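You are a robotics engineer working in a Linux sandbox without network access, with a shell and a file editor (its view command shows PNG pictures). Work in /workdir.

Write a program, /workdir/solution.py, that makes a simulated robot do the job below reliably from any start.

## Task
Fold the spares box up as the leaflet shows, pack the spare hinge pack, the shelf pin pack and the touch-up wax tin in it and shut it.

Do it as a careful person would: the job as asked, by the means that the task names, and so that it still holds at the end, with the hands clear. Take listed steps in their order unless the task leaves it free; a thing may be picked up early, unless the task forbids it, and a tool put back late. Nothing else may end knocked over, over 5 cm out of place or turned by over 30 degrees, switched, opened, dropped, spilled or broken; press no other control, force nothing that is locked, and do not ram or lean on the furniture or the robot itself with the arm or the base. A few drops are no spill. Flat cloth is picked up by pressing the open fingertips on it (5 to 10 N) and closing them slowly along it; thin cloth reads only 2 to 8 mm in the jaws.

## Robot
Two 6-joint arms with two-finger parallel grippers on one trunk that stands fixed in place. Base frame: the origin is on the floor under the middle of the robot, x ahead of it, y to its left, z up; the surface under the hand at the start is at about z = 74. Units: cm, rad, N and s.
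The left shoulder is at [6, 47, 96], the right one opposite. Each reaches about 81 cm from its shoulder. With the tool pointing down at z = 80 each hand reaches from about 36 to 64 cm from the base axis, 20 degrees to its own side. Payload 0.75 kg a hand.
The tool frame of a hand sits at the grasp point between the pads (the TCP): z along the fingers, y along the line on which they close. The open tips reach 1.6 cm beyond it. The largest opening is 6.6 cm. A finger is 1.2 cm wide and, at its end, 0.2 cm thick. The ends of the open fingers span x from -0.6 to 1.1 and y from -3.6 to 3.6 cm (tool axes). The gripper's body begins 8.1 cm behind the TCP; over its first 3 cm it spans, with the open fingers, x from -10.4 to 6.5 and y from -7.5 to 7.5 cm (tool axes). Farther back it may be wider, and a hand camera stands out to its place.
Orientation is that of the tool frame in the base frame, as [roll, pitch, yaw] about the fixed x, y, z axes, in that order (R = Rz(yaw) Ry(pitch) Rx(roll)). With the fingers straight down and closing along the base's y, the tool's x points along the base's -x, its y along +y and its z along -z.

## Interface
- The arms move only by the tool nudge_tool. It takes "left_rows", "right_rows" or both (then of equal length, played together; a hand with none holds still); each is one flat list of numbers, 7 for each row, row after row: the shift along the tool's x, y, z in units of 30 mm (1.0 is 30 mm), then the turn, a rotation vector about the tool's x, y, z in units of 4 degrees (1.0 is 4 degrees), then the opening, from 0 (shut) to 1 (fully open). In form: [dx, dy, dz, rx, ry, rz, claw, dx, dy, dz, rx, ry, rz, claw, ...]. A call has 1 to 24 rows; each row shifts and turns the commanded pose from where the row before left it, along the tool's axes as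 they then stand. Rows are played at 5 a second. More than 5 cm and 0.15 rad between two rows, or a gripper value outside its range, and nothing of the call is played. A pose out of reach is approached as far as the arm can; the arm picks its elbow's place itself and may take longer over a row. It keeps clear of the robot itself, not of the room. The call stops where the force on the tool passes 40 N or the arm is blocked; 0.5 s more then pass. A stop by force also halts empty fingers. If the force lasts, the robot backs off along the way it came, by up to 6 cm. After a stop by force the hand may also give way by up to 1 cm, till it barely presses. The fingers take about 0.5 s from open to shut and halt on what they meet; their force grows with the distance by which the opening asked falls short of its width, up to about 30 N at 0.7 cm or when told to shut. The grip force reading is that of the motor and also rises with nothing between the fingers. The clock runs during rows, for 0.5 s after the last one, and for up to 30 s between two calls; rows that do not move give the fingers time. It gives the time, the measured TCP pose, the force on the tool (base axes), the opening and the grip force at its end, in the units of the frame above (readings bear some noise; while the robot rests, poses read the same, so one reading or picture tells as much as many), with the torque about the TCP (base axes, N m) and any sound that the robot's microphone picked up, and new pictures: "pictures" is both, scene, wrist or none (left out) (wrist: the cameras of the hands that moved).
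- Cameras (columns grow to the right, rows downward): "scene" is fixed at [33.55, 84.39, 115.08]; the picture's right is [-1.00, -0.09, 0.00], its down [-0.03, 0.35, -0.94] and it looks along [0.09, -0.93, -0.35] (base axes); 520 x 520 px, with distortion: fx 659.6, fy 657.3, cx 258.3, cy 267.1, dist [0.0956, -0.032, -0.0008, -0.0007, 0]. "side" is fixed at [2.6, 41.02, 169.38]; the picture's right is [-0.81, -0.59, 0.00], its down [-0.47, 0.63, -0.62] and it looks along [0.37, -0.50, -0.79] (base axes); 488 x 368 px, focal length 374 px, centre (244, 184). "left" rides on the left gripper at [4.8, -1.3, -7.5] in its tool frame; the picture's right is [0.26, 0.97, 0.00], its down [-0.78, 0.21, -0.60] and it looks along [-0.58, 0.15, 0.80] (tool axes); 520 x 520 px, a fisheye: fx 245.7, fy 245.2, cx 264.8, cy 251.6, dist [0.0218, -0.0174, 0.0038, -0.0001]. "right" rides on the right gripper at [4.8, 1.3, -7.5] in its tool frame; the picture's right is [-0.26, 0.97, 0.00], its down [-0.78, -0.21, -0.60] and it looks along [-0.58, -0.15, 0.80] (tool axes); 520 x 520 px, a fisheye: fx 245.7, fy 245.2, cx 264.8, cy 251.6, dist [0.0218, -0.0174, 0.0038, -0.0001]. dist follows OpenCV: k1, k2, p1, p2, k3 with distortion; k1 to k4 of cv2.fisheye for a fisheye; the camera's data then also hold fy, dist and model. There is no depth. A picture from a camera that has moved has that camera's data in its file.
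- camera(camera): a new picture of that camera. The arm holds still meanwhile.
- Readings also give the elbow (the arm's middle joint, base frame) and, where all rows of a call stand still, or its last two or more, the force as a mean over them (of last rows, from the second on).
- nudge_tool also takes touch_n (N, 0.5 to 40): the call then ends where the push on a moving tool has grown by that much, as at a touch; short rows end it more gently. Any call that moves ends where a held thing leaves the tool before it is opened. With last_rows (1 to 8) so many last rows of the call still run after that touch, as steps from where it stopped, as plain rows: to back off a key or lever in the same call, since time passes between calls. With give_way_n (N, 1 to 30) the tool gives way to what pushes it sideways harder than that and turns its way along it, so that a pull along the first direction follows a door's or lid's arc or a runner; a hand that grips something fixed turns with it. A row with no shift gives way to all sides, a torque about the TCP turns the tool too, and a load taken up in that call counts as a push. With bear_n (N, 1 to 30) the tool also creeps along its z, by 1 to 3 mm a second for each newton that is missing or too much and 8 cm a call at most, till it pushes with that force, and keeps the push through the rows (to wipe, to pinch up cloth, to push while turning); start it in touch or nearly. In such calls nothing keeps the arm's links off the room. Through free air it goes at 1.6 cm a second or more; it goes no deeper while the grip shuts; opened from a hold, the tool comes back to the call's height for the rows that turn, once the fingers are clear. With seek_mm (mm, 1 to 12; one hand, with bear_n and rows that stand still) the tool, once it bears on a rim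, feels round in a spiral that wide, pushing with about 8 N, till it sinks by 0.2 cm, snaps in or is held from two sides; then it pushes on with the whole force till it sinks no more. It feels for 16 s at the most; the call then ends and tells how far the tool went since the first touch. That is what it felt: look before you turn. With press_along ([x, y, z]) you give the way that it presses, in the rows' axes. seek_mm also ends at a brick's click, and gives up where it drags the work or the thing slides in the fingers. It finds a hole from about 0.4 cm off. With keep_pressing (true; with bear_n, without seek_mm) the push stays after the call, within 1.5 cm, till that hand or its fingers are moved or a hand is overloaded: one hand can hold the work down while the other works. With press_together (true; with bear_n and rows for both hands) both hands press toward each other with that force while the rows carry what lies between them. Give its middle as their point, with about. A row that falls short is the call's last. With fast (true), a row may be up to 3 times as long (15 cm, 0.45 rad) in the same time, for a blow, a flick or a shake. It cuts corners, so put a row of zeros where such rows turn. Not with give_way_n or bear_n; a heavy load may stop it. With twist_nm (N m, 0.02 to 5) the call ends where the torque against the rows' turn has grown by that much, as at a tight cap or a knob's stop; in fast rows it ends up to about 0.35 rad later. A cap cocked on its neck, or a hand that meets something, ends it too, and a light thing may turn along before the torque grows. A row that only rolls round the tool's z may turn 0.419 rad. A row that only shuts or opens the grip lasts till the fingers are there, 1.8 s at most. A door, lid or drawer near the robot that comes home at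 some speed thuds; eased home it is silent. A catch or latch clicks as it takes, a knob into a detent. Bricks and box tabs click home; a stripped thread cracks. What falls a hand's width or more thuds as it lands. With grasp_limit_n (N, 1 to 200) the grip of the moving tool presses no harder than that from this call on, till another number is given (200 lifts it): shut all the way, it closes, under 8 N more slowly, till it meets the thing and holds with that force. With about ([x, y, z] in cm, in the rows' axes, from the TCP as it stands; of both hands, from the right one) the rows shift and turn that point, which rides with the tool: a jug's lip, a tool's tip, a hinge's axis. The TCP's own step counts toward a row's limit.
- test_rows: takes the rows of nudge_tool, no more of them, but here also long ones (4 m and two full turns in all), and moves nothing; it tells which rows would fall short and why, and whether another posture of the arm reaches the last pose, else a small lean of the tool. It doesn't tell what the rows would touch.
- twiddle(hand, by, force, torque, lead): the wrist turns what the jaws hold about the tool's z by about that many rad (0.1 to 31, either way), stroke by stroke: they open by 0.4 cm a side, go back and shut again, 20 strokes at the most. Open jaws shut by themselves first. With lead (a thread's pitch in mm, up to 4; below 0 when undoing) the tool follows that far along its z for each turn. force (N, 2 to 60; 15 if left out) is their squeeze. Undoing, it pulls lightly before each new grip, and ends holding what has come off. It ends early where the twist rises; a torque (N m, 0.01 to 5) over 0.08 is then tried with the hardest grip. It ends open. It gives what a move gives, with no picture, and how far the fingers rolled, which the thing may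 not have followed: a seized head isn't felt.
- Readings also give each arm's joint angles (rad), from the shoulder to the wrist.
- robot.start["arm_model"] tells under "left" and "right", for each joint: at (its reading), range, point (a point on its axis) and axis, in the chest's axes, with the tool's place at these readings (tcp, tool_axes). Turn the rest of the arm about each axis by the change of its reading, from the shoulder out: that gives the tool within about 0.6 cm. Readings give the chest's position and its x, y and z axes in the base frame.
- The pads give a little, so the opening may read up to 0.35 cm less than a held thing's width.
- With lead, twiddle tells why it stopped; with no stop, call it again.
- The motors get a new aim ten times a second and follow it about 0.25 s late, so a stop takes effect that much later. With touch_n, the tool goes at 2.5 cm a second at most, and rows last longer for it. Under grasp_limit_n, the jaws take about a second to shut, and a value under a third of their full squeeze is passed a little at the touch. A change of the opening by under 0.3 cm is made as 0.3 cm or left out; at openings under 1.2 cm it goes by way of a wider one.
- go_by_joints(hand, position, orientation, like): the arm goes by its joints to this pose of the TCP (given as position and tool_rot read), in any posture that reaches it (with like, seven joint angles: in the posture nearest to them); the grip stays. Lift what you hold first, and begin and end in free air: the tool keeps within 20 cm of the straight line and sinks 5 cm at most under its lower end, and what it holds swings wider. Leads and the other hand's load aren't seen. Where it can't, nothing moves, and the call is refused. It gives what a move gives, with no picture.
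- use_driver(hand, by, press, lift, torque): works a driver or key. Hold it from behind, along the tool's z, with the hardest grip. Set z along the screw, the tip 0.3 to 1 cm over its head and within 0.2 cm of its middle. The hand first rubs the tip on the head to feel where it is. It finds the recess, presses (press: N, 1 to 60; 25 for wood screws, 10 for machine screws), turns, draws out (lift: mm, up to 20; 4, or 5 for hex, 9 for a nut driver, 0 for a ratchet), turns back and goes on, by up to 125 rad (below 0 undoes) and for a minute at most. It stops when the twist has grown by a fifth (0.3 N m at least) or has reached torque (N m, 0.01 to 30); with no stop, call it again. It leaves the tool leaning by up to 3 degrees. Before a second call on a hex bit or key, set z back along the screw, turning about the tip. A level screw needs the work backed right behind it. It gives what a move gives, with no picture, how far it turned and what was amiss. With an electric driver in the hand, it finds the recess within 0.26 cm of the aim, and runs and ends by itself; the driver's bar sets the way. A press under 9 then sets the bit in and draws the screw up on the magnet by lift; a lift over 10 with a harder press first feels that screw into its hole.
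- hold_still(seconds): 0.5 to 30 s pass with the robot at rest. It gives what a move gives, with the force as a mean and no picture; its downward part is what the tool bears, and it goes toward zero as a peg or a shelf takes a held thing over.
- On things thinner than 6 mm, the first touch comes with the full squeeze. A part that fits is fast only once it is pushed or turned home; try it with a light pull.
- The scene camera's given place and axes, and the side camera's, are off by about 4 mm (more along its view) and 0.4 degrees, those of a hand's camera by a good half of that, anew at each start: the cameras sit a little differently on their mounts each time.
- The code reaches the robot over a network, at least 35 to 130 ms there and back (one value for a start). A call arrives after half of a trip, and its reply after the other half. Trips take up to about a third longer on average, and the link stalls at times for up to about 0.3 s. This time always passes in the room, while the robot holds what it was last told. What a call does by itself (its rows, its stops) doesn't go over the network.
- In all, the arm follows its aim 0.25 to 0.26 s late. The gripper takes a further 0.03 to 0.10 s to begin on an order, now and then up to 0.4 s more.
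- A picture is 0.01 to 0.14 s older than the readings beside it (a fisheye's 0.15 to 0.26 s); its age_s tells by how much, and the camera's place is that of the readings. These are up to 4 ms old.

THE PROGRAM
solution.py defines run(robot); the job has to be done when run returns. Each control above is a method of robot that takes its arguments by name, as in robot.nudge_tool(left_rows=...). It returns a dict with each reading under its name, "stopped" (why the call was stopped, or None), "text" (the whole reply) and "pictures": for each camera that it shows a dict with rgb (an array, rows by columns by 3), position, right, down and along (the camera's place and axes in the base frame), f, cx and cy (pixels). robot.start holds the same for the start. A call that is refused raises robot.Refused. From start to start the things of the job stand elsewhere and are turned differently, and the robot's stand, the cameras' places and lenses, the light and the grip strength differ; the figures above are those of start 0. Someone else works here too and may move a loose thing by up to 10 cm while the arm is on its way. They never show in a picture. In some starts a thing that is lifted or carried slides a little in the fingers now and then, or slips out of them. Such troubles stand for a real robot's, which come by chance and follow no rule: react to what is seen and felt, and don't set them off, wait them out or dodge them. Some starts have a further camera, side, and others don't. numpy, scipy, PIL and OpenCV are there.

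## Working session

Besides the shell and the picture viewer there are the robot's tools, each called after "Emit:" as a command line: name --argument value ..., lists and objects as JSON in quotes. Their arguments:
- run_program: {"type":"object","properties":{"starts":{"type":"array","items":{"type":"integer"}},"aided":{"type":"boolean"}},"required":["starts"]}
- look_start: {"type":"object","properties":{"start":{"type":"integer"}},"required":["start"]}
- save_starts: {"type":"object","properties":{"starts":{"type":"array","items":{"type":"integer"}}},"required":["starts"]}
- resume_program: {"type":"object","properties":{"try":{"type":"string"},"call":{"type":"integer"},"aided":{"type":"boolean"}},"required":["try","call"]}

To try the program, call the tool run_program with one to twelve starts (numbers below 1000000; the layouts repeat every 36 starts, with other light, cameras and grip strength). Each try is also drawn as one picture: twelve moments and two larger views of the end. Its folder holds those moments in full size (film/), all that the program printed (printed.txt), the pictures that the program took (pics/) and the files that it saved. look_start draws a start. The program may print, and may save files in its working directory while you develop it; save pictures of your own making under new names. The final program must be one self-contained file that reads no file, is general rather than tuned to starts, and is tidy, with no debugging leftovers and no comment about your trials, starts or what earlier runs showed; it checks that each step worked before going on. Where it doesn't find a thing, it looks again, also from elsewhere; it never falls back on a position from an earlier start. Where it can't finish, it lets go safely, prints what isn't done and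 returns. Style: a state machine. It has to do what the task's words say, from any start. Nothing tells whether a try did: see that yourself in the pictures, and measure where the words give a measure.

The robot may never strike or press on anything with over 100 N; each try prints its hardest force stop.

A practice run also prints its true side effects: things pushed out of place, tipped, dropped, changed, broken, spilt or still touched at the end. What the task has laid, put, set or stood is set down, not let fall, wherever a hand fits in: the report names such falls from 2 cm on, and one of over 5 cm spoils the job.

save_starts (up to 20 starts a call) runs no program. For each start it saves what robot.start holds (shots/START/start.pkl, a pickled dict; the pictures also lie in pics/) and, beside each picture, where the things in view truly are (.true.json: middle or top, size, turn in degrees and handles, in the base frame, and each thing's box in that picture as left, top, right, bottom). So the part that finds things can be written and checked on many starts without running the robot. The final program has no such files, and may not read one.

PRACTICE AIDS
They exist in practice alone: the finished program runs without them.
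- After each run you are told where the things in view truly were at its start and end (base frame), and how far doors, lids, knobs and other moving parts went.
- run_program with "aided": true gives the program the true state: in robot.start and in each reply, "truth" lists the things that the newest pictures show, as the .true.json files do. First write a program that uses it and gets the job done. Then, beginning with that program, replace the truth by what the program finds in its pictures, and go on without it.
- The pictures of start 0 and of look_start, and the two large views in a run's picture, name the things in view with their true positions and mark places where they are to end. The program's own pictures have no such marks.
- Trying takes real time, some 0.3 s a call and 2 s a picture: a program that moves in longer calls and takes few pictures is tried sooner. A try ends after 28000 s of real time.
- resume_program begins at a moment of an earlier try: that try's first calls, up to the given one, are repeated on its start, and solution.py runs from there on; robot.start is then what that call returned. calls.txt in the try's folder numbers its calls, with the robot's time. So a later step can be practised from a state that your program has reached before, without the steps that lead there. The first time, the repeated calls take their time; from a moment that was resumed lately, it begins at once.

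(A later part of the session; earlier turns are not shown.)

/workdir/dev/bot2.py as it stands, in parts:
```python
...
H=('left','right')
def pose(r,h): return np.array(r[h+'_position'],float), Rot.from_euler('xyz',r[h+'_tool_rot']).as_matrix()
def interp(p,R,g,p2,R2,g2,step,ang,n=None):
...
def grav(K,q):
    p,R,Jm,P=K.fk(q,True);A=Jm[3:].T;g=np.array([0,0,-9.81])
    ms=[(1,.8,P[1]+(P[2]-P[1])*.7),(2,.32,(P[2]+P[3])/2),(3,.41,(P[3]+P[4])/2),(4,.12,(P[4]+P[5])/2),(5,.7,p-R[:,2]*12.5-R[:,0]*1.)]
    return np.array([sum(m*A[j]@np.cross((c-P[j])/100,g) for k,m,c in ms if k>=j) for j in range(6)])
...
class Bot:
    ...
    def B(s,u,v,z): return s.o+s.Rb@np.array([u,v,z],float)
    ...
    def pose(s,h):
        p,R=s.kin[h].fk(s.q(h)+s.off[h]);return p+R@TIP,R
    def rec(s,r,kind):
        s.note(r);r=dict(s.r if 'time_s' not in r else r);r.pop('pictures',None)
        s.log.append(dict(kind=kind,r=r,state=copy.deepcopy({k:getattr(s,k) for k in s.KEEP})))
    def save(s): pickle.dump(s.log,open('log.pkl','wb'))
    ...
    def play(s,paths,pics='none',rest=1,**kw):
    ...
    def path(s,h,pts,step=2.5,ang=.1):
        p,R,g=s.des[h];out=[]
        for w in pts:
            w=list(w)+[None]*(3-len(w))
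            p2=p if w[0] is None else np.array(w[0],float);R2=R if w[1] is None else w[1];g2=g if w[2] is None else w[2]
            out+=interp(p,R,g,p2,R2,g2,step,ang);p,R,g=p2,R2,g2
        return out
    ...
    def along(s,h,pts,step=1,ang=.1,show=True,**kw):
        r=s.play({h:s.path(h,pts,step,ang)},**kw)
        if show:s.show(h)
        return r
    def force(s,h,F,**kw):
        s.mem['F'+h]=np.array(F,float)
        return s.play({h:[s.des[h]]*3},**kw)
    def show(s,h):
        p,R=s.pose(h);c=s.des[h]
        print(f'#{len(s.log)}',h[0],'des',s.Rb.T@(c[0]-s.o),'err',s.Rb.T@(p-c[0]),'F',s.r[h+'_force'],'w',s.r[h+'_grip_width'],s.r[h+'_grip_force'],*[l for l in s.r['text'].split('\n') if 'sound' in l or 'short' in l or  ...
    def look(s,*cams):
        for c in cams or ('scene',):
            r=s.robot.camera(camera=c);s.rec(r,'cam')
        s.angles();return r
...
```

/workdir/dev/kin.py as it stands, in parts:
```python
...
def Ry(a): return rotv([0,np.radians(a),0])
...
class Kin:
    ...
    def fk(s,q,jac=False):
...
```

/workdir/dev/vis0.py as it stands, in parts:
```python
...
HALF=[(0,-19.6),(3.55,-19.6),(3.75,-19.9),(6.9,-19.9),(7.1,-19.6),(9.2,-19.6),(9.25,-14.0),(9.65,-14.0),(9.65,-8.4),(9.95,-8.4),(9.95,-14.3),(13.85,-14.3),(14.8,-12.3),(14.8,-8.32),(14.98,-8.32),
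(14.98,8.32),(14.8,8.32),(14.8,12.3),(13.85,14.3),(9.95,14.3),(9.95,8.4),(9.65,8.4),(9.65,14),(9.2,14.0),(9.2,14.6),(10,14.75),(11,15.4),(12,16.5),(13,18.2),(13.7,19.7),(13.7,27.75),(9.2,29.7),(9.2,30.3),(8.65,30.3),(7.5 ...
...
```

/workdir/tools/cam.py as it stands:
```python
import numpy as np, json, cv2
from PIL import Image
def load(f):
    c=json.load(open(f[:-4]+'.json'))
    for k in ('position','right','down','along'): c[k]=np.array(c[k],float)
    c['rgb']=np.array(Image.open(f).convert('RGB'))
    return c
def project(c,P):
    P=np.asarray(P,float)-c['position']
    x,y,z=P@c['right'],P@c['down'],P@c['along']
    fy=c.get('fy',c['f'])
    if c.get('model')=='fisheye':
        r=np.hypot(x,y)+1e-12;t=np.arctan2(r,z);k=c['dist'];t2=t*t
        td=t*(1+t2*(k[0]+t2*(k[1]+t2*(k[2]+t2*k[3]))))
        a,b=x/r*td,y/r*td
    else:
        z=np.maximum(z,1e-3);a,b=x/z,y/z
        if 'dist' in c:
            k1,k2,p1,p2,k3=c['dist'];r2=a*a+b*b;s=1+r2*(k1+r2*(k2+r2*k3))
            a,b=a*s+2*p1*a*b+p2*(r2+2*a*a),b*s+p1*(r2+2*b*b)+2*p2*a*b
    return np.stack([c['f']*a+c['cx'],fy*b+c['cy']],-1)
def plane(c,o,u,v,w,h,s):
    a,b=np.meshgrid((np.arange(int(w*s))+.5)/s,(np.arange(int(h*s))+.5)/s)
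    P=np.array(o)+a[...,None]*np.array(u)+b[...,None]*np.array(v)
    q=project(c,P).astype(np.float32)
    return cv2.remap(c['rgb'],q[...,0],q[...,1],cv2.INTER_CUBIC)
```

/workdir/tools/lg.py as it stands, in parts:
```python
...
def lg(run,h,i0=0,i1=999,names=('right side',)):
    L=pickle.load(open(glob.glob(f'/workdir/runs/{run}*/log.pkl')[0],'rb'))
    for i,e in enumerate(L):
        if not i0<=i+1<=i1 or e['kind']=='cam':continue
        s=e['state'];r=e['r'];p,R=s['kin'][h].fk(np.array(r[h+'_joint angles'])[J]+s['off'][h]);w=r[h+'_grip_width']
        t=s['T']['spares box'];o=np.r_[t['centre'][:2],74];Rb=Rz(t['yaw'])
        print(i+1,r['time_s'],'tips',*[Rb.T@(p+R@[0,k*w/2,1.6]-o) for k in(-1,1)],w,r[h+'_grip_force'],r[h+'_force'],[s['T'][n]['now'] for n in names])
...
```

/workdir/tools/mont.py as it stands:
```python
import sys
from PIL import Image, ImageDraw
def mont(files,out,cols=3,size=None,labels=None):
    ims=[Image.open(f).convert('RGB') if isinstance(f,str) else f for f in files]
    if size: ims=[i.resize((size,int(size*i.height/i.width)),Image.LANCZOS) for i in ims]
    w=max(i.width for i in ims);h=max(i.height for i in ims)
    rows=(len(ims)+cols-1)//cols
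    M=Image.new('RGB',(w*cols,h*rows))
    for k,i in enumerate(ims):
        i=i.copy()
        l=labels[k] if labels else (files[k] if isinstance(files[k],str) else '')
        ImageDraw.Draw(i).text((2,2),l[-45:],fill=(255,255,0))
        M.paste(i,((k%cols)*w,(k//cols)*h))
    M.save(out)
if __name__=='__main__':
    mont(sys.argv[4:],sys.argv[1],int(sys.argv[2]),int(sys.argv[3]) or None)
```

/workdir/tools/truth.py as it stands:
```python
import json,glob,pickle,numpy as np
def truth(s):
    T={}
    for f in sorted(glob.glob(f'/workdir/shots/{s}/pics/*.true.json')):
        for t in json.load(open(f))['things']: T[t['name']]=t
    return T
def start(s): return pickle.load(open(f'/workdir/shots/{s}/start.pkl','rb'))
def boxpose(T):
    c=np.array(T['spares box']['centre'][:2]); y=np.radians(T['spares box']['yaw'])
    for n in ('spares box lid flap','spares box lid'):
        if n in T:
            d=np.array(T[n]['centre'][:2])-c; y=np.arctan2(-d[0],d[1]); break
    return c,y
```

```bash
cd /workdir && cat > tools/lay.py <<'E'
import sys;sys.path[:0]=['/workdir/tools','/workdir/dev']
from truth import *
from cam import *
from mont import mont
from PIL import Image,ImageDraw
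import vis0
ims=[];S=list(map(int,sys.argv[1:]))
for s in S:
    T=truth(s);c=load(f'/workdir/shots/{s}/pics/000_side.png') if 0 else None
    import glob
    c=load(sorted(glob.glob(f'/workdir/shots/{s}/pics/*side.png'))[0])
    k=2.4
    im=Image.fromarray(plane(c,[80,55,74],[0,-1,0],[-1,0,0],110,75,k));d=ImageDraw.Draw(im)
    px=lambda x,y:((55-y)*k,(80-x)*k)
    d.line([px(17,55),px(17,-55)],fill=(255,0,0))
    P=[(37+u,-3+v) for u,v in vis0.HALF]+[(37-u,-3+v) for u,v in vis0.HALF[::-1]]
    d.line([px(*p) for p in P],fill=(0,255,255))
    ims.append(im)
mont(ims,'/workdir/v/m.png',6,None,labels=[str(s) for s in S])
E
python3 tools/lay.py $(seq 0 35); python3 - <<'E'
import sys;sys.path[:0]=['tools']
from truth import *
for s in range(36):
    T=truth(s);c,y=boxpose(T);g=lambda n:(np.round(T[n]['centre'][:2]).astype(int).tolist(),int(T[n]['yaw'])) if n in T and 'centre' in T[n] else None
    print(s,np.round(c).astype(int),int(np.degrees(y)),'L',g('box leaflet'),'H',g('spare hinge pack'),'P',g('shelf pin pack'),'T',g('touch-up wax tin'))
print(truth(0).get('box leaflet'))
E
```

```text
0 [ 44 -24] 3 L None H ([54, -56], -104) P ([34, -53], -107) T ([52, 32], 135)
1 [33  1] 13 L ([61, -2], -88) H ([37, -39], -2) P ([39, -27], 11) T ([54, 29], 139)
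2 [32 -4] -5 L None H ([53, -35], 42) P ([34, -33], 161) T ([40, 37], -53)
3 [50 -1] 4 L None H ([38, -30], -70) P ([32, -17], 3) T ([32, 45], -160)
4 [ 35 -13] 12 L None H ([56, -26], -150) P ([36, -41], 8) T ([41, 42], 34)
5 [47 -6] 6 L None H ([58, -40], 174) P ([34, -35], 51) T ([41, 37], -119)
6 [40 -3] 16 L None H ([52, -30], 24) P ([45, -40], -51) T ([44, 44], -38)
7 [ 35 -14] -21 L None H ([57, -31], 109) P ([42, -40], 160) T ([48, 38], 95)
8 [46  2] -5 L None H ([51, -41], 150) P ([30, -24], 142) T ([33, 43], 168)
9 [44 -9] 7 L None H ([33, -31], 90) P ([60, -35], -13) T ([48, 38], -25)
10 [ 44 -11] 19 L None H ([67, -35], -145) P ([40, -42], 70) T ([52, 31], -49)
11 [ 39 -21] 32 L None H ([33, -43], 150) P ([39, -53], 82) T ([29, 24], 34)
12 [ 36 -12] 1 L None H ([52, -31], 58) P ([35, -38], -33) T ([53, 35], -87)
13 [43 -9] 15 L None H ([54, -34], 38) P ([30, -32], 115) T ([41, 35], 143)
14 [ 29 -15] -11 L None H ([31, -45], -39) P ([45, -35], -19) T ([28, 34], -158)
15 [ 41 -16] 24 L None H ([54, -40], -63) P ([30, -42], 71) T ([48, 27], 35)
16 [ 37 -14] -10 L None H ([35, -40], 116) P ([53, -32], 153) T ([33, 27], -63)
17 [41 -4] -9 L None H ([61, -34], -5) P ([45, -40], -68) T ([37, 37], -105)
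18 [37 -9] 8 L None H ([50, -36], -118) P ([30, -35], 154) T ([39, 43], -127)
19 [ 41 -17] -8 L None H ([59, -48], -142) P ([64, -34], -111) T ([39, 38], -74)
20 [46 -1] -178 L None H ([74, -43], 28) P ([33, -41], 68) T ([40, 37], -94)
21 [ 43 -15] 0 L None H ([42, -50], -21) P ([65, -25], -37) T ([33, 30], -53)
22 [32  1] 7 L None H ([55, -32], 63) P ([37, -28], 85) T ([48, 36], 12)
23 [ 34 -10] -24 L None H ([52, -37], -121) P ([36, -37], 76) T ([38, 32], 141)
24 [36 -8] -3 L None H ([59, -30], -140) P ([39, -55], 3) T ([46, 38], -54)
25 [ 40 -10] 1 L None H ([57, -31], -109) P ([33, -39], -139) T ([40, 36], -72)
26 [41 -8] -5 L None H ([66, -30], -57) P ([45, -33], 172) T ([32, 33], 162)
27 [41  0] -4 L None H ([48, -33], -168) P ([29, -29], -116) T ([57, 37], -66)
28 [36 -9] -4 L None H ([50, -45], 134) P ([30, -37], -112) T ([58, 34], 99)
29 [38 -8] 24 L None H ([42, -38], -15) P ([37, -48], -21) T ([57, 36], -146)
30 [ 29 -13] 13 L None H ([56, -30], -98) P ([34, -44], 70) T ([34, 39], 102)
31 [ 40 -14] 21 L None H ([42, -42], 178) P ([29, -44], 62) T ([45, 26], -97)
32 [35 -6] -2 L None H ([48, -27], 116) P ([38, -36], -5) T ([33, 34], -14)
33 [ 39 -19] -21 L None H ([49, -56], 52) P ([34, -42], -19) T ([37, 23], -111)
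34 [39  8] 24 L None H ([36, -34], 92) P ([46, -21], -100) T ([49, 35], -59)
35 [37 -7] -10 L None H ([44, -41], -14) P ([34, -40], -86) T ([58, 32], 144)
None
```

View /workdir/v/m.png

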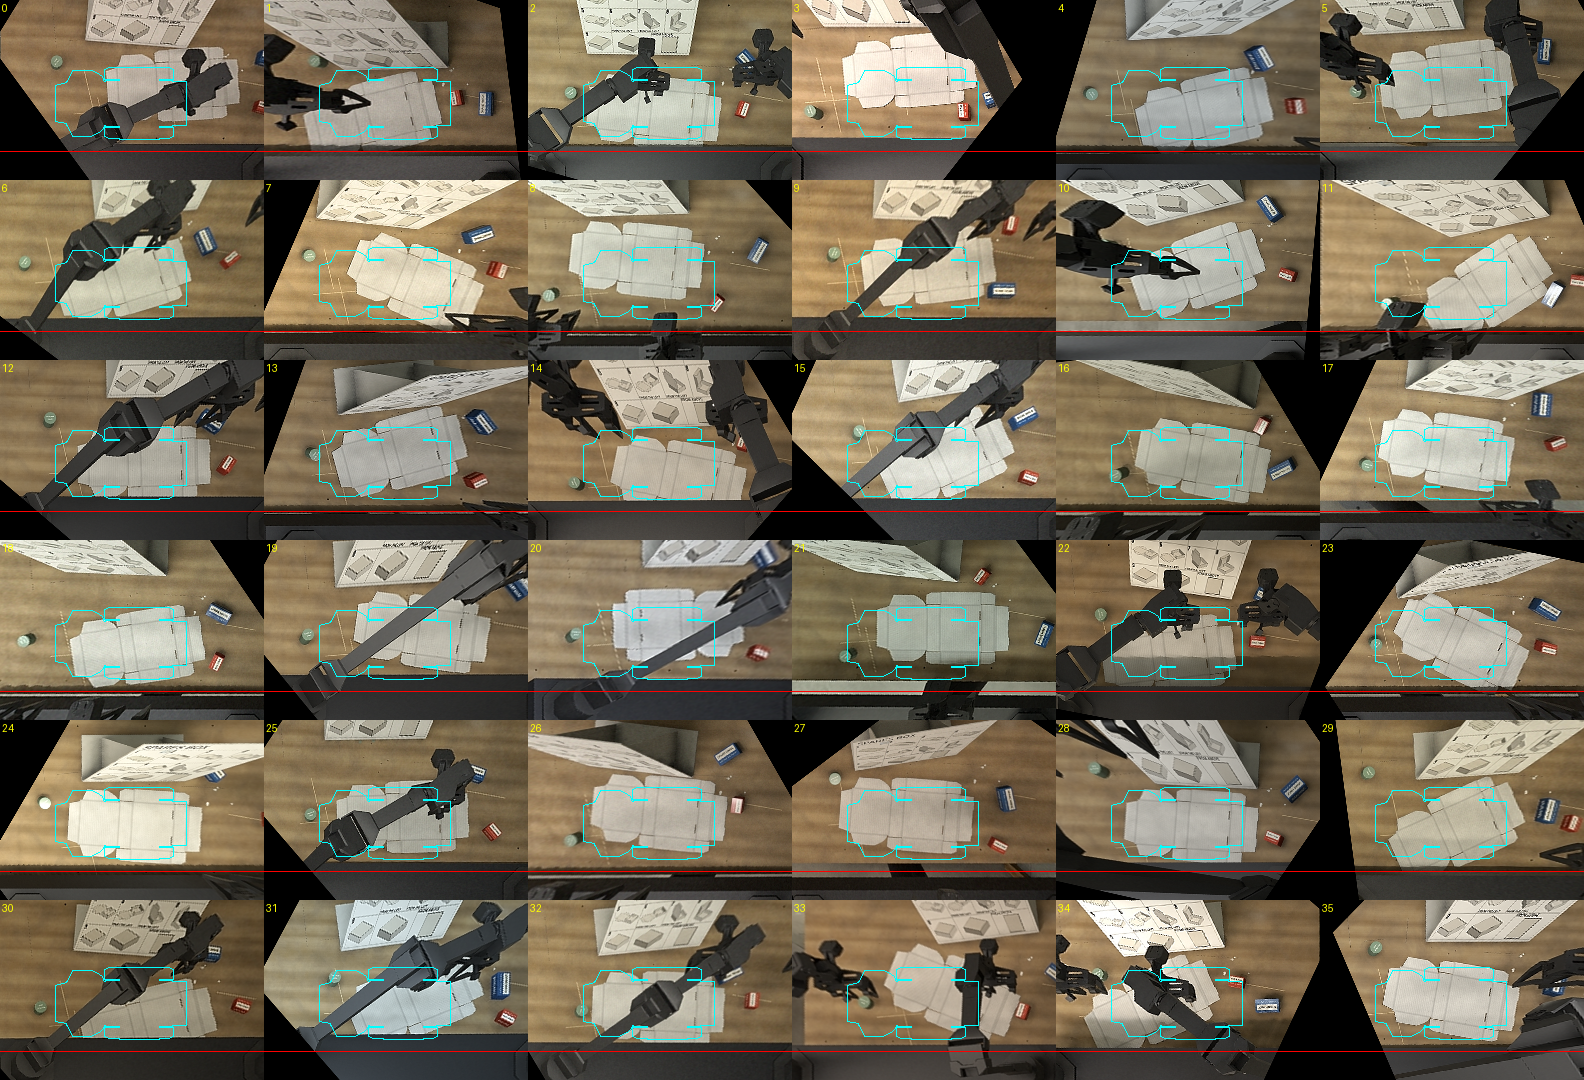

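```bash
cd /workdir && cat > dev/prim.py <<'E'
from bot2 import *
Z=np.array([0,0,1.])
def frame(y,z):
    y=y/np.linalg.norm(y);z=z-y*(y@z);z/=np.linalg.norm(z);return np.c_[np.cross(y,z),y,z]
class Crease:
    def __init__(s,b,h,uv,out,L,name,sgn=1,tilt=0):
        s.b,s.h,s.L,s.name,s.sgn,s.tilt=b,h,L,name,sgn,tilt;s.o=b.B(*uv,0);s.e=b.Rb@np.r_[out,0.]
    def dir(s,a): a=np.radians(a);return s.e*np.cos(a)+Z*np.sin(a)
    def R(s,a): return frame(s.sgn*s.dir(a),-s.dir(a+90))@Ry(s.tilt)
    def at(s,x,z): return s.o+s.e*x+Z*z
    def way(s,piv,a,w,g=None): return (piv+s.dir(a)*w/2,s.R(a),(w if g is None else g)/6.6)
    def tips(s):
        p,R=s.b.pose(s.h);w=s.b.r[s.h+'_grip_width'];y=R[:,1]*s.sgn
        return np.array([[(q-s.o)@s.e,(q-s.o)[2]] for q in(p-y*w/2,p+y*w/2)]).ravel()
    def say(s,t): print(t,s.b.T[s.name]['now'],s.b.r[s.h+'_grip_width'],s.b.r[s.h+'_grip_force'],s.tips(),end=' | ')
    def width(s): return s.b.r[s.h+'_grip_width']
    def roll(s,piv,a0,a1,w,g,**kw):
        n=int(abs(a1-a0)/4)+1
        return s.b.play({s.h:[s.way(piv,a,w,g) for a in np.linspace(a0,a1,n+1)[1:]]},rest=0,**kw)
    def lift(s,top=50,W=6.6):
        b,h=s.b,s.h
        outer=lambda x,z,a:s.way(s.at(x,z)-s.dir(a)*W,a,W)
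        b.along(h,[outer(s.L+.8,4,-6)],step=2.5,show=False,pics='wrist')
        b.along(h,[outer(s.L+.8,.05,-6)],step=.5,show=False)
        b.along(h,[outer(s.L-.3,0,-6)],step=.2,show=False);s.say('edge')
        piv=s.at(s.L-.3-W,.15);b.mem['F'+h]=-20*Z
        b.play({h:[s.way(piv,-3,W)]*4},rest=0,grasp_limit_n=10);s.say('press')
        b.play({h:[s.way(piv,a,W-.3*min(k,2),W-.35*k) for k,a in((1,-2.2),(1,-2.2),(2,-1.4),(2,-1.4),(3,-.6),(3,.5),(4,2))]},rest=0);s.say('ramp')
        w=s.width();piv=b.des[h][0]-s.dir(2)*w/2
        s.roll(piv,2,top,w,0);s.say('roll')
        return piv,w
E
cat > solution.py <<'E'
import sys; sys.path.insert(0,'/workdir/dev')
from prim import *
def run(robot):
    b=Bot(robot,'009_start32')
    try: job(b)
    finally: b.save()
def job(b):
    h='right';c=Crease(b,h,(9.65,-2),(1,0),5.33,'right side',-1)
    piv,w=c.lift(50)
    b.play({h:[c.way(piv,50,x) for x in np.linspace(w,6.6,4)]});c.say('open')
    for k in range(2):
        c.roll(piv,50,0,6.6,6.6);c.say('back')
        a=np.radians(b.T['right side']['now']);w=1.2+5.33*np.cos(a)
        b.play({h:[c.way(piv,0,x) for x in np.linspace(6.6,w,6)]},rest=0);c.say('near')
        b.play({h:[c.way(piv,0,w,0)]},rest=0);c.say('shut');w=c.width()
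        if w<1:break
        c.roll(piv,0,50,w,0);c.say('roll');w=c.width()
        b.play({h:[c.way(piv,50,x) for x in np.linspace(w,6.6,6)]});c.say('open')
    b.look(h)
E
```

```text
(no output)
```

Emit:
resume_program --try "009_start32" --call 10 --aided true

```text
start 32: the program ran to its end; ended at 76 s after 18 calls; force stops 0; side effects: spares box is still touched; picture: runs/019_start32/film.png
truly, at the start (base frame, cm): spares box middle [34.8, -5.7, 74.1], turned -2.0 degrees; spare hinge pack middle [48.5, -26.9, 75.2], turned 116.0 degrees; spares box inside top [34.8, -5.6, 74.3], turned -2.0 degrees; shelf pin pack middle [37.5, -36.5, 75.1], turned -5.0 degrees; touch-up wax tin middle [33.1, 34.0, 75.2], turned -14.0 degrees; spares box inner wall middle [34.1, -23.0, 74.1], turned to -0.0 degrees (shut 90.0, open 0.0); spares box wall top middle [34.2, -20.0, 74.1], turned to -0.0 degrees (shut 90.0, open 0.0); spares box front wall middle [34.3, -17.1, 74.1], turned to -0.0 degrees (shut 90.0, open 0.0); spares box right front ear middle [46.6, -17.5, 74.1], turned to -0.0 degrees (shut 90.0, open 0.0); spares box back wall middle [35.3, 5.6, 74.1], turned to -0.0 degrees (shut 90.0, open 0.0); spares box lid middle [35.7, 16.4, 74.1], turned to 0.0 degrees (shut 90.0, open 0.0); spares box left back ear middle [23.0, 6.0, 74.1], turned to 0.0 degrees (shut 90.0, open 0.0); spares box right back ear middle [47.6, 5.0, 74.1], turned to 0.0 degrees (shut 90.0, open 0.0); spares box left lid wing middle [24.5, 17.2, 74.1], turned to 0.0 degrees (shut 90.0, open 0.0); spares box left front ear middle [22.0, -16.5, 74.1], turned to -0.0 degrees (shut 90.0, open 0.0); spares box right lid wing middle [47.0, 16.2, 74.1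], turned to 0.0 degrees (shut 90.0, open 0.0)
truly, at the end (base frame, cm): spares box middle [33.8, -5.5, 74.2], turned -5.0 degrees; spare hinge pack middle [48.5, -26.9, 75.2], turned 116.0 degrees; spares box inside top [33.9, -5.3, 74.3], turned -5.0 degrees; shelf pin pack middle [37.5, -36.5, 75.1], turned -5.0 degrees; touch-up wax tin middle [33.1, 34.0, 75.2], turned -14.0 degrees; spares box right side middle [45.7, -6.4, 75.6], turned to 33.4 degrees (shut 90.0, open 0.0); spares box right front ear middle [44.8, -17.6, 75.6], turned to 0.0 degrees (shut 90.0, open 0.0); spares box front wall middle [32.9, -16.8, 74.2], turned to 0.1 degrees (shut 90.0, open 0.0); spares box right back ear middle [46.6, 4.8, 75.6], turned to 0.2 degrees (shut 90.0, open 0.0); spares box wall top middle [32.7, -19.8, 74.2], turned to -0.0 degrees (shut 90.0, open 0.0); spares box back wall middle [34.7, 5.8, 74.2], turned to 0.0 degrees (shut 90.0, open 0.0); spares box inner wall middle [32.5, -22.7, 74.2], turned to -0.0 degrees (shut 90.0, open 0.0); spares box lid flap middle [36.4, 26.9, 74.2], turned to -0.0 degrees (shut 90.0, open 0.0); spares box left side middle [21.6, -4.5, 74.2], turned to 0.0 degrees (shut 90.0, open 0.0); spares box lid middle [35.6, 16.6, 74.2], turned to -0.0 degrees (shut 90.0, open 0.0); spares box left lid wing middle [24.4, 17.8, 74.2], turned to -0.0 degrees (shut 90.0, open 0.0)
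truly, parts that move: spares box inner wall turns from 90 (shut) to 0 (open) degrees: -0 at the start, -0 to -0 on the way, -0 at the end; spares box wall top turns from 90 (shut) to 0 (open) degrees: -0 at the start, -0 to -0 on the way, -0 at the end; spares box front wall turns from 90 (shut) to 0 (open) degrees: -0 at the start, -0 to 0.1 on the way, 0.1 at the end; spares box right front ear turns from 90 (shut) to 0 (open) degrees: -0 at the start, -0 to -0 on the way, 0 at the end; spares box back wall turns from 90 (shut) to 0 (open) degrees: -0 at the start, -0 to 0.1 on the way, 0 at the end; spares box lid turns from 90 (shut) to 0 (open) degrees: 0 at the start, -0.1 to 0 on the way, -0 at the end; spares box left back ear turns from 90 (shut) to 0 (open) degrees: 0 at the start, 0 to 0 on the way, 0 at the end; spares box right back ear turns from 90 (shut) to 0 (open) degrees: 0 at the start, 0 to 0.2 on the way, 0.2 at the end
resumed at 10 31.7 31.7
edge -0.0 6.6 0.0 [-1.11  0.55  5.46 -0.14] | press -0.0 6.6 0.0 [-1.17  0.2   5.43 -0.07] | ramp 5.3 6.34 10.0 [-1.26  0.19  5.08  0.41] | roll 5.7 0.73 0.0 [-0.69  0.4  -0.21  0.94] | open 5.7 6.34 0.0 [-0.97  0.1   3.11  4.96] | back 5.7 6.51 0.1 [-0.6   0.16  5.91  0.2 ] | near 5.7 6.49 0.0 [-0.66  0.17  5.83  0.19] | shut 5.7 5.52 9.3 [-0.55  0.14  4.97  0.12] | roll 55.6 4.95 8.8 [-1.06  0.16  2.15  3.93] | open 23.5 6.45 0.0 [-1.02  0.14  3.14  5.07] | back 19.5 6.51 0.1 [-0.73  0.19  5.78  0.23] | near 19.5 6.16 0.0 [-0.96  0.11  5.2   0.1 ] | shut 19.5 4.77 9.5 [-0.69  0.15  4.08  0.12] | roll 71.3 4.58 8.5 [-1.32  0.18  1.64  3.67] | open 33.4 6.47 0.0 [-1.33  0.09  2.85  5.04] | #28   rs=33 | box [33.8, -5.5, 74.2] -5.0 0
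```

```bash
cd /workdir && cat > solution.py <<'E'
import sys; sys.path.insert(0,'/workdir/dev')
from prim import *
def run(robot):
    b=Bot(robot,'019_start32')
    try: job(b)
    finally: b.save()
def job(b):
    h='right';b.mem['Fright']=np.zeros(3);A=lambda:b.T['right side']['now']
    b.go(h,b.des[h][0]+[-1,0,3]);print(A());b.go(h,b.B(12,-4,9),b.Rb@ori(90,0));b.look(h);b.boxpose()
    b.go('left',b.B(-4,3,4),ori(-70,40,0),g=.6)
    b.go('left',b.B(-4,3,.6),step=.5);b.force('left',[0,0,-18]);b.look(h);b.boxpose()
    c=Crease(b,h,(9.65,-4),(1,0),5.33,'right side',-1)
    def P(t,gap=0):
        a=np.radians(t);r=5.33 if t<90 else 3.8
        return c.way(c.at(r*np.cos(a)+.14*np.sin(a)+gap,max(.3,(3.8*np.sin(a))))-c.e*6.6,0,6.6)
    for top in (70,90,110,125,140):
        a=A();b.along(h,[P(a,1)],show=False)
        b.along(h,[P(t) for t in np.arange(a,top,5)]+[P(top)],show=False);m=A()
        b.along(h,[P(t) for t in np.arange(top,top-50,-5)],show=False);r=A()
        b.rec(b.robot.hold_still(seconds=10),'hold');print(top,m,r,A(),b.T['spares box']['tilt'])
    b.look(h)
E
tail -3 runs/019*/calls.txt
```

```text
26 73.8 s nudge_tool
27 75.8 s nudge_tool
28 75.8 s camera
```

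Emit:
resume_program --try "019_start32" --call 28 --aided true

```text
start 32: the program ran to its end; ended at 179 s after 28 calls; force stops 0; side effects: spares box is still touched; spares box right side is still touched; picture: runs/020_start32/film.png
truly, at the start (base frame, cm): spares box middle [34.8, -5.7, 74.1], turned -2.0 degrees; spare hinge pack middle [48.5, -26.9, 75.2], turned 116.0 degrees; spares box inside top [34.8, -5.6, 74.3], turned -2.0 degrees; shelf pin pack middle [37.5, -36.5, 75.1], turned -5.0 degrees; touch-up wax tin middle [33.1, 34.0, 75.2], turned -14.0 degrees; spares box inner wall middle [34.1, -23.0, 74.1], turned to -0.0 degrees (shut 90.0, open 0.0); spares box wall top middle [34.2, -20.0, 74.1], turned to -0.0 degrees (shut 90.0, open 0.0); spares box front wall middle [34.3, -17.1, 74.1], turned to -0.0 degrees (shut 90.0, open 0.0); spares box right front ear middle [46.6, -17.5, 74.1], turned to -0.0 degrees (shut 90.0, open 0.0); spares box back wall middle [35.3, 5.6, 74.1], turned to -0.0 degrees (shut 90.0, open 0.0); spares box lid middle [35.7, 16.4, 74.1], turned to 0.0 degrees (shut 90.0, open 0.0); spares box left back ear middle [23.0, 6.0, 74.1], turned to 0.0 degrees (shut 90.0, open 0.0); spares box right back ear middle [47.6, 5.0, 74.1], turned to 0.0 degrees (shut 90.0, open 0.0); spares box left lid wing middle [24.5, 17.2, 74.1], turned to 0.0 degrees (shut 90.0, open 0.0); spares box left front ear middle [22.0, -16.5, 74.1], turned to -0.0 degrees (shut 90.0, open 0.0); spares box right lid wing middle [47.0, 16.2, 74.1], turned to 0.0 degrees (shut 90.0, open 0.0)
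truly, at the end (base frame, cm): spares box middle [32.2, -5.8, 74.1], turned -4.0 degrees; spare hinge pack middle [48.5, -26.9, 75.2], turned 116.0 degrees; spares box inside top [32.2, -5.6, 74.3], turned -4.0 degrees; shelf pin pack middle [37.5, -36.5, 75.1], turned -5.0 degrees; touch-up wax tin middle [33.1, 34.0, 75.2], turned -14.0 degrees; spares box right side middle [41.9, -6.4, 76.8], turned to 89.0 degrees (shut 90.0, open 0.0); spares box right front ear middle [41.2, -17.6, 76.8], turned to -0.1 degrees (shut 90.0, open 0.0); spares box left side middle [19.9, -5.0, 74.2], turned to 0.6 degrees (shut 90.0, open 0.0); spares box back wall middle [32.9, 5.5, 74.1], turned to 0.1 degrees (shut 90.0, open 0.0); spares box front wall middle [31.5, -17.1, 74.2], turned to 0.1 degrees (shut 90.0, open 0.0); spares box left back ear middle [20.7, 6.2, 74.2], turned to 0.1 degrees (shut 90.0, open 0.0); spares box wall top middle [31.4, -20.1, 74.2], turned to -0.1 degrees (shut 90.0, open 0.0); spares box inner wall middle [31.2, -23.0, 74.2], turned to -0.2 degrees (shut 90.0, open 0.0); spares box right back ear middle [42.6, 4.9, 76.8], turned to 0.0 degrees (shut 90.0, open 0.0); spares box left front ear middle [19.3, -16.2, 74.2], turned to 0.6 degrees (shut 90.0, open 0.0); spares box lid middle [33.6, 16.3, 74.2], turned to -0.1 degrees (shut 90.0, open 0.0)
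truly, parts that move: spares box inner wall turns from 90 (shut) to 0 (open) degrees: -0 at the start, -0.2 to -0 on the way, -0.2 at the end; spares box wall top turns from 90 (shut) to 0 (open) degrees: -0 at the start, -0.2 to -0 on the way, -0.1 at the end; spares box front wall turns from 90 (shut) to 0 (open) degrees: -0 at the start, -0 to 0.2 on the way, 0.1 at the end; spares box right front ear turns from 90 (shut) to 0 (open) degrees: -0 at the start, -0.1 to -0 on the way, -0.1 at the end; spares box back wall turns from 90 (shut) to 0 (open) degrees: -0 at the start, -1.8 to 0.1 on the way, 0.1 at the end; spares box lid turns from 90 (shut) to 0 (open) degrees: 0 at the start, -0.7 to 0 on the way, -0.1 at the end; spares box left back ear turns from 90 (shut) to 0 (open) degrees: 0 at the start, 0 to 0.1 on the way, 0.1 at the end; spares box right back ear turns from 90 (shut) to 0 (open) degrees: 0 at the start, 0 to 0.2 on the way, 0 at the end
resumed at 27 75.8 75.8
33.4
#30   rs=33 | box [32.3, -5.6, 74.2] -3.0 0
#34   lfe=1 ls=1 rs=33 | box [32.3, -5.7, 74.1] -3.0 0
70 62.7 33.7 33.7 0
90 80.2 42.9 42.0 0
110 92.7 60.6 59.6 0
125 103.6 75.7 74.4 0
140 125.9 90.5 89.0 0
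#55   rs=89 | box [32.2, -5.8, 74.1] -4.0 0
```

```bash
cd /workdir
python3 - <<'E'
import sys;sys.path[:0]=['tools','dev']
from truth import *
from kin import *
np.set_printoptions(precision=3,suppress=True,linewidth=200)
for s in (32,5):
  S=start(s);print(S['chest position'] if 'chest position' in S else [k for k in S],S.get('chest axes'))
  for h in ('left','right'):
    K=Kin(S['arm_model'][h]);p,R,Jm,P=K.fk(np.zeros(6),True)
    print(h,p,R.ravel());print(np.c_[P,Jm[3:].T,K.rng])
    print(K.fk(np.array(S[h+'_joint angles'])[J])[0],S[h+'_position'])
    if s==5:break
import glob,pickle
print({tuple(start(s)['chest position']) for s in range(36)})
E
```

```text
[-0.0, 0.0, 96.01] [[1.0, 0.0, 0.0], [0.0, 1.0, 0.0], [0.0, 0.0, 1.0]]
left [ 11.958  47.005 175.975] [ 1.     0.001 -0.001 -0.001  1.    -0.     0.001  0.     1.   ]
[[  6.     47.     91.2     0.      0.     -1.     -3.054   3.054]
 [  6.     47.     96.      0.      1.      0.     -1.815   1.222]
 [ 11.96   46.997 125.998   0.      1.     -0.      0.035   3.107]
 [ 11.953  46.999 145.997  -0.      0.     -1.     -3.054   3.054]
 [ 11.96   47.001 156.002   0.      1.     -0.     -1.833   2.199]
 [ 11.959  47.001 166.474  -0.     -0.     -1.     -3.054   3.054]]
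[ 34.438   7.399 102.869] [34.47, 7.44, 102.9]
right [ 11.942 -47.004 175.969] [ 1.    -0.001 -0.001  0.001  1.     0.     0.001 -0.     1.   ]
[[  6.    -47.     91.2     0.      0.      1.     -3.054   3.054]
 [  6.    -47.     96.     -0.      1.      0.     -1.815   1.222]
 [ 11.954 -47.001 126.002  -0.      1.     -0.      0.035   3.107]
 [ 11.953 -46.999 146.003  -0.      0.      1.     -3.054   3.054]
 [ 11.955 -47.001 155.997  -0.      1.     -0.     -1.833   2.199]
 [ 11.946 -46.996 166.468  -0.     -0.      1.     -3.054   3.054]]
[ 39.055 -32.636  96.673] [39.08, -32.63, 96.7]
[-0.02, 0.0, 95.99] [[1.0, -0.0002, 0.0], [0.0002, 1.0, 0.0], [0.0, 0.0, 1.0]]
left [ 11.953  46.997 175.985] [ 1.     0.001 -0.001 -0.001  1.    -0.     0.001  0.     1.   ]
[[  6.     47.     91.2     0.      0.     -1.     -3.054   3.054]
 [  6.     47.     96.     -0.      1.      0.     -1.815   1.222]
 [ 11.958  46.997 125.998  -0.      1.     -0.      0.035   3.107]
 [ 11.953  47.005 145.997   0.      0.     -1.     -3.054   3.054]
 [ 11.951  46.999 156.002  -0.      1.     -0.     -1.833   2.199]
 [ 11.959  46.997 166.484  -0.      0.     -1.     -3.054   3.054]]
[34.636  6.52  99.023] [34.59, 6.46, 98.99]
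{(-0.0, 0.0, 96.01), (-0.0, 0.0, 96.0), (-0.01, -0.01, 96.01), (-0.01, -0.01, 96.0), (0.01, -0.01, 96.01), (0.01, -0.01, 96.0), (-0.0, -0.02, 96.01), (0.01, 0.01, 95.99), (-0.01, 0.01, 95.99), (-0.02, 0.0, 95.99), (-0.0, 0.0, 95.99), (0.0, 0.01, 96.01), (-0.01, 0.0, 96.01), (-0.01, -0.0, 96.0), (-0.02, -0.01, 96.0), (0.01, 0.0, 96.01), (0.01, 0.0, 96.0), (-0.01, -0.02, 96.0), (-0.01, 0.01, 95.98), (0.01, -0.02, 96.01), (0.02, -0.0, 96.01), (0.02, 0.0, 96.0), (0.0, 0.01, 95.99), (0.01, 0.01, 96.0), (-0.01, 0.01, 96.01), (-0.01, 0.01, 96.0), (0.0, -0.01, 95.99)}
```

```bash
mkdir -p /workdir/src && cd /workdir/src && cat > a_arm.py <<'E'
from collections import namedtuple

import cv2
import numpy as np
from scipy.ndimage import map_coordinates
from scipy.spatial.transform import Rotation

X, Y, Z = np.eye(3)


class Fault(Exception):
    """A step has not gone as planned."""


def unit(v):
    return np.asarray(v, float) / np.linalg.norm(v)


def cos(degrees):
    return np.cos(np.radians(degrees))


def sin(degrees):
    return np.sin(np.radians(degrees))


def turn(vector):
    """The rotation matrix of a rotation vector (rad)."""
    return cv2.Rodrigues(np.asarray(vector, float))[0]


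def spin(axis, degrees):
    return turn(np.radians(degrees) * np.asarray(axis))


def turn_of(matrix):
    return Rotation.from_matrix(matrix).as_rotvec()


def span(first, last, step):
    """Even steps of at most `step` after `first`, up to and with `last`."""
    count = max(1, int(np.ceil(abs(last - first) / step)))
    return np.linspace(first, last, count + 1)[1:]


# ---------------------------------------------------------------------------------- arms

TIP = 1.6           # from the TCP to the fingertips
OPEN = 6.6          # widest opening
JOINTS = [0, 1, 3, 4, 5, 6]
SOFTNESS = np.array([.003, .002, .003, .008, .008, .01])    # rad per N m
STICTION = np.array([.002, .014, .008, .003, .003, .005])   # rad by which a joint trails

# p: the point between the fingertips, R: the tool's axes, w: the opening
Pose = namedtuple("Pose", "p R w")


def axes(fingers, camera):
    """Tool axes from the way the fingers point and the side that the camera is on."""
    z = unit(fingers)
    x = unit(camera - z * (z @ camera))
    return np.column_stack([x, np.cross(z, x), z])


def glide(start, poses, step=2.5, angle=6.):
    """Straight legs through the poses, in rows of at most `step` cm and `angle` degrees."""
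    rows = []
    for end in poses:
        twist = turn_of(start.R.T @ end.R)
        length = max(np.linalg.norm(end.p - start.p) / step,
                     np.degrees(np.linalg.norm(twist)) / angle)
        for t in span(0, 1, 1 / max(length, 1)):
            rows.append(Pose(start.p + t * (end.p - start.p), start.R @ turn(t * twist),
                             start.w + t * (end.w - start.w)))
        start = end
    return rows


class Arm:
    """Kinematics of one arm, and the commands that make up for its sag and friction."""

    def __init__(self, name, reading):
        model = reading["arm_model"][name]
        points = np.array(model["point"])[JOINTS] + reading["chest position"]
        hinges = np.array(model["axis"])[JOINTS]
        up = np.sign(hinges[0, 2])
        self.name = name
        self.signs = np.array([up, 1, 1, up, 1, up])
        self.limits = np.array(model["range"])[JOINTS]
        self.shoulder = points[1]
        tcp = np.array(model["tcp"]) + reading["chest position"]
        self.upper = np.linalg.norm(points[2] - points[1])
        self.fore = np.linalg.norm(points[4] - points[2])
        self.hand = np.linalg.norm(tcp - points[4]) + TIP
        rise = points[2] - points[1]
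        self.crank = np.arctan2(rise @ np.cross(hinges[1], Z), rise[2]) - model["at"][1]
        self.offset = np.zeros(6)       # true joint angles less those that are read
        self.heading = np.zeros(6)      # the way each joint last moved
        self.load = np.zeros(3)         # the force that the hand is to exert
        self.borne = np.zeros(3)        # the force that it has been exerting
        self.read(reading)
        self.command = self.reported
        self.aim = self.pose

    def read(self, reading):
        self.angles = np.array(reading[self.name + "_joint angles"])[JOINTS] * self.signs
        self.width = reading[self.name + "_grip_width"]
        self.squeeze = reading[self.name + "_grip_force"]
        R = Rotation.from_euler("xyz", reading[self.name + "_tool_rot"]).as_matrix()
        self.reported = Pose(reading[self.name + "_position"] + TIP * R[:, 2], R, self.width)

    @property
    def pose(self):
        """Where the hand truly is."""
        return Pose(*self.forward(self.angles + self.offset)[:2], self.width)

    def forward(self, q):
        """Fingertip point, tool axes, and a point and the axis of every joint."""
        frames = [np.eye(3)]
        for axis, angle in zip((Z, Y, Y, Z, Y, Z), q):
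            frames.append(frames[-1] @ turn(axis * angle))
        elbow = self.shoulder + frames[2] @ turn(Y * self.crank)[:, 2] * self.upper
        wrist = elbow + frames[3][:, 2] * self.fore
        points = np.array([self.shoulder, self.shoulder, elbow, wrist, wrist, wrist])
        hinges = np.array([f[:, k] for f, k in zip(frames, (2, 1, 1, 2, 1, 2))])
        return wrist + frames[6][:, 2] * self.hand, frames[6], points, hinges

    def inverse(self, pose):
        """Joint angles for a pose, elbow up, or None where it is out of reach."""
        x, y, z = pose.p - self.hand * pose.R[:, 2] - self.shoulder
        reach = np.sqrt(x * x + y * y + z * z)
        if not 20 < reach < self.upper + self.fore - .3:
            return None
        slant = np.arctan2(np.hypot(x, y), z)
        excess = (self.upper ** 2 - self.fore ** 2) / reach
        upper = slant - np.arccos((reach + excess) / (2 * self.upper)) - self.crank
        fore = slant + np.arccos((reach - excess) / (2 * self.fore))
        waist = np.arctan2(y, x)
        R = (turn(Z * waist) @ turn(Y * fore)).T @ pose.R
        q = np.array([waist, upper, fore - upper, np.arctan2(R[1, 2], R[0, 2]),
                      np.arccos(np.clip(R[2, 2], -1, 1)), np.arctan2(R[2, 1], -R[2, 0])])
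        read = (q - self.offset) * self.signs
        inside = (read > self.limits[:, 0] + .02) & (read < self.limits[:, 1] - .02)
        return q if inside.all() else None

    def solve(self, pose):
        q = self.inverse(pose)
        if q is None:
            raise Fault(f"the {self.name} hand can't reach {np.round(pose.p, 1)}")
        return q

    def sag(self, q, force):
        """How far the joints give under the arm's weight and a force that the hand exerts."""
        tip, R, points, hinges = self.forward(q)
        elbow, wrist = points[2], points[3]
        weights = ((1, .8, self.shoulder + .7 * (elbow - self.shoulder)),
                   (2, .32, elbow + (wrist - elbow) / 3),
                   (3, .41, wrist + (elbow - wrist) / 6),
                   (4, .12, wrist + 5 * R[:, 2]),
                   (5, .7, tip - 14.1 * R[:, 2] - R[:, 0]))
        moment = np.cross(tip - points, -force)
        for last, mass, centre in weights:
            moment[:last + 1] += np.cross(centre - points[:last + 1], -9.81 * mass * Z)
        return SOFTNESS * (moment * hinges).sum(1) / 100

    def commands(self, path):
        """For each pose of the path, the command that brings the hand there."""
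        angles = [self.solve(pose) for pose in path]
        before = self.inverse(self.aim)
        result = []
        for k, (pose, q) in enumerate(zip(path, angles)):
            if before is not None:
                self.heading = np.clip(self.heading + (q - before) / .002, -1, 1)
            before = q
            force = self.borne + (self.load - self.borne) * min(1, (k + 1) / 3)
            asked = q - self.offset - self.sag(q, force) + STICTION * self.heading
            result.append(Pose(*self.forward(asked)[:2], pose.w))
        self.borne = self.load
        return result

    def rows(self, commands):
        """The commands as the flat list that nudge_tool takes."""
        numbers, last = [], self.command
        for pose in commands:
            shift = (pose.p - TIP * pose.R[:, 2]) - (last.p - TIP * last.R[:, 2])
            numbers += [*(last.R.T @ shift / 3), *(np.degrees(turn_of(last.R.T @ pose.R)) / 4),
                        np.clip(pose.w / OPEN, 0, 1)]
            last = pose
        return [float(n) for n in numbers]

    def sweep(self, pose):
        """A path to the pose on which the joints turn evenly; it never sinks under its ends."""
        first, last = self.inverse(self.aim), self.solve(pose)
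        if first is None:
            first = self.angles + self.offset
        path = []
        for t in span(0, 1, 1 / max(1, np.abs(last - first).max() / .02)):
            R = self.forward(first + t * (last - first))[1]
            p = self.aim.p + t * (pose.p - self.aim.p)
            step = Pose(p, R, self.aim.w + t * (pose.w - self.aim.w))
            if self.inverse(step) is None:
                step = step._replace(p=self.forward(first + t * (last - first))[0])
            path.append(step)
        thinned = [self.aim]
        for pose, following in zip(path, path[1:]):
            if (np.linalg.norm(following.p - thinned[-1].p) > 2.8
                    or np.linalg.norm(turn_of(thinned[-1].R.T @ following.R)) > .115):
                thinned.append(pose)
        return thinned[1:] + path[-1:]


class Rig:
    """Plays paths on the robot and keeps the arms' readings."""

    def __init__(self, robot):
        self.robot = robot
        self.arms = {name: Arm(name, robot.start) for name in ("left", "right")}
        self.heard = ""

    def take(self, reply):
        for arm in self.arms.values():
            arm.read(reply)
        self.heard += reply["text"]

    def play(self, paths, rest=1, **options):
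        """Plays a path for each of one or both arms, then `rest` rows at their ends."""
        length = max(map(len, paths.values())) + rest
        paths = {arm: path + path[-1:] * (length - len(path)) for arm, path in paths.items()}
        for path_arm, path in paths.items():
            for pose in path:
                path_arm.solve(pose)
        commands = {arm: arm.commands(path) for arm, path in paths.items()}
        for first in range(0, length, 24):
            last = min(first + 24, length) - 1
            rows = {arm.name + "_rows": arm.rows(commands[arm][first:last + 1]) for arm in paths}
            reply = self.robot.nudge_tool(**rows, **options)
            for arm in paths:
                arm.command, arm.aim = commands[arm][last], paths[arm][last]
            self.take(reply)
            if reply["stopped"]:
                for arm in paths:
                    arm.command = arm.reported._replace(w=arm.aim.w)
                    arm.aim = arm.pose._replace(w=arm.aim.w)
                    arm.load = arm.borne = np.zeros(3)
                raise Fault(reply["stopped"])

    def go(self, arm, *poses, step=2.5, angle=6., **options):
        self.play({arm: glide(arm.aim, poses, step, angle)}, **options)

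    def swing(self, arm, pose, **options):
        self.play({arm: arm.sweep(pose)}, **options)

    def shift(self, arm, by, **options):
        self.go(arm, arm.aim._replace(p=arm.aim.p + by), **options)

    def grip(self, arm, width, rest=1, **options):
        self.play({arm: [arm.aim._replace(w=width)]}, rest=rest, **options)

    def bear(self, arm, force, **options):
        """Makes the hand exert this force where it is."""
        arm.load = np.asarray(force, float)
        self.play({arm: [arm.aim] * 3}, rest=0, **options)
E
cat > /workdir/dev/base.py <<'E'
"dev hooks: loads src/*.py into one namespace, adds truth, logging and resume"
import sys,glob,pickle,copy,os
sys.path[:0]=['/workdir/tools','/workdir/dev']
for _f in sorted(glob.glob('/workdir/src/[a-z]_*.py')): exec(compile(open(_f).read(),_f,'exec'))
np.set_printoptions(precision=2,suppress=True,linewidth=200)
SHORT={'left side':'ls','right side':'rs','left front ear':'lfe','right front ear':'rfe','left back ear':'lbe','right back ear':'rbe','front wall':'fw','wall top':'top','inner wall':'in','back wall':'bw','lid':'lid','lid flap':'flap','left lid wing':'lw','right lid wing':'rw'}
class Spy:
    "stands in for the robot: logs every call with the state after it"
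    def __init__(s,robot):
        s.robot=robot;s.start=robot.start;s.Refused=robot.Refused;s.log=[];s.T={};s.job=None;s.note(robot.start);s.time=robot.start['time_s']
    def note(s,r):
        s.fresh=set()
        for t in r.get('truth') or []: n=t['name'].replace('spares box ','');s.T[n]=t;s.fresh.add(n)
    def snap(s):
        if s.log and s.job is not None and 'state' not in s.log[-1]:
            j=s.job;rb=j.rig.robot;j.rig.robot=None;hd=j.rig.heard;j.rig.heard=''
            s.log[-1]['state']=pickle.dumps(j.__dict__);j.rig.robot=rb;j.rig.heard=hd;s.log[-1]['T']=dict(s.T)
    def __getattr__(s,name):
        f=getattr(s.robot,name)
        def call(**kw):
            s.snap();r=f(**kw);s.note(r);s.time=r.get('time_s',s.time)
            s.log.append(dict(kind=name,time=s.time,r={k:v for k,v in r.items() if k not in('pictures','truth')}));return r
        return call
    def save(s): s.snap();pickle.dump(s.log,open('log.pkl','wb'))
    def angles(s): return ' '.join(f"{v}={s.T[n]['now']:.0f}{'' if n in s.fresh else '?'}" for n,v in SHORT.items() if n in s.T and abs(s.T[n]['now'])>1.5)
    def say(s,*a):
        t=s.T['spares box'];print(f'#{len(s.log)}',*a,s.angles(),'|',t['centre'][0],t['centre'][1],int(t['yaw']),t['tilt'] or '')
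def resume(spy,cls,run):
    L=pickle.load(open(glob.glob(f'/workdir/runs/{run}*/log.pkl')[0],'rb'))
    t=spy.start['time_s'];d=np.array([abs(e['time']-t) for e in L]);i=int(np.flatnonzero(d<=d.min()+1e-6)[-1])
    j=cls.__new__(cls);j.__dict__.update(pickle.loads(L[i]['state']));j.rig.robot=spy;spy.log=L[:i+1];T=spy.T;spy.T=dict(L[i]['T']);spy.T.update(T)
    if d.min()>.05:print('RESUME MISMATCH',t,L[i]['time'])
    return j
E
cd /workdir && python3 - <<'E'
import sys;sys.path[:0]=['dev']
from base import *
from truth import start
import kin,bot2,time
for s in (32,5,20):
  S=start(s)
  for h in ('left','right'):
    a=Arm(h,S);print(a.pose.p-a.reported.p,np.degrees(turn_of(a.pose.R@a.reported.R.T)),a.inverse(a.pose)-a.angles,a.crank,a.upper,a.fore,a.hand)
    K=kin.Kin(S['arm_model'][h]);print(a.sag(a.angles,np.zeros(3))*1000,bot2.SAG*bot2.grav(K,a.angles*a.signs)*1000*a.signs)
t=time.time();a.commands([a.aim]*24);print(time.time()-t)
print(S['text'][-600:])
E
```

```text
[-0.03 -0.04 -0.02] [-0.03  0.13 -0.13] [ 0.  0. -0. -0.  0.  0.] 0.19609764342694153 30.584680805919813 30.00368977309291 21.573009287536017
[ 0.   15.46 11.23 -0.44  0.24  0.01] [-0.   15.46 11.23 -0.44  0.24  0.01]
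[-0.04 -0.01 -0.02] [-0.09  0.12 -0.04] [-0.  0. -0. -0. -0.  0.] 0.1959277247078312 30.587085510064547 29.99498791465001 21.57186771436262
[ 0.   10.43 10.85  0.21  0.43 -0.  ] [ 0.   10.43 10.85  0.21  0.43 -0.  ]
[0.03 0.06 0.02] [ 0.05 -0.06  0.04] [ 0. -0.  0. -0. -0. -0.] 0.19604074433458984 30.584219787334778 30.00386808396544 21.583062828305366
[ 0.   15.77 11.29 -0.46  0.24  0.01] [-0.   15.77 11.29 -0.45  0.24  0.01]
[-0.04  0.04 -0.05] [-0.01  0.06  0.04] [ 0. -0.  0.  0. -0.  0.] 0.19589226942941096 30.587608602177447 30.001363302356772 21.572385936587562
[ 0.   12.28 11.11  0.17  0.45 -0.  ] [ 0.   12.28 11.11  0.17  0.45 -0.  ]
[ 0.01  0.07 -0.02] [0.12 0.02 0.04] [-0. -0.  0. -0. -0.  0.] 0.1958935055423912 30.5892481110602 29.99948832896988 21.573106919054933
[ 0.   15.63 11.28 -0.45  0.23  0.01] [-0.   15.63 11.28 -0.45  0.23  0.01]
[0.03 0.   0.07] [ 0.02 -0.02 -0.04] [ 0.  0.  0. -0. -0. -0.] 0.195965083015243 30.58468080591981 29.99326757790821 21.572653804639984
[ 0.   12.25 11.26  0.36  0.34 -0.01] [ 0.   12.25 11.26  0.36  0.34 -0.01]
0.011288642883300781
eft_force: [0.0, 0.2, -0.1]
left_torque: [-0.04, -0.01, -0.03]
left_grip_width: 6.61
left_grip_force: 0.0
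left_joint angles: [0.951, 0.499, 0.0, 1.093, 0.0, 1.569, 0.948]
left_elbow: [17.4, 31.0, 119.49]
right_position: [36.67, -19.87, 101.05]
right_tool_rot: [-3.131, -0.012, -3.138]
right_force: [1.0, -0.2, 0.4]
right_torque: [0.04, -0.02, 0.0]
right_grip_width: 6.61
right_grip_force: 0.1
right_joint angles: [0.724, 0.188, 0.0, 1.492, 0.0, 1.477, 0.721]
right_elbow: [14.59, -39.42, 124.4]
chest position: [0.01, -0.0, 96.0]
chest axes: [[1.0, -0.0002, 0.0], [0.0002, 1.0, 0.0], [0.0, 0.0, 1.0]]
```

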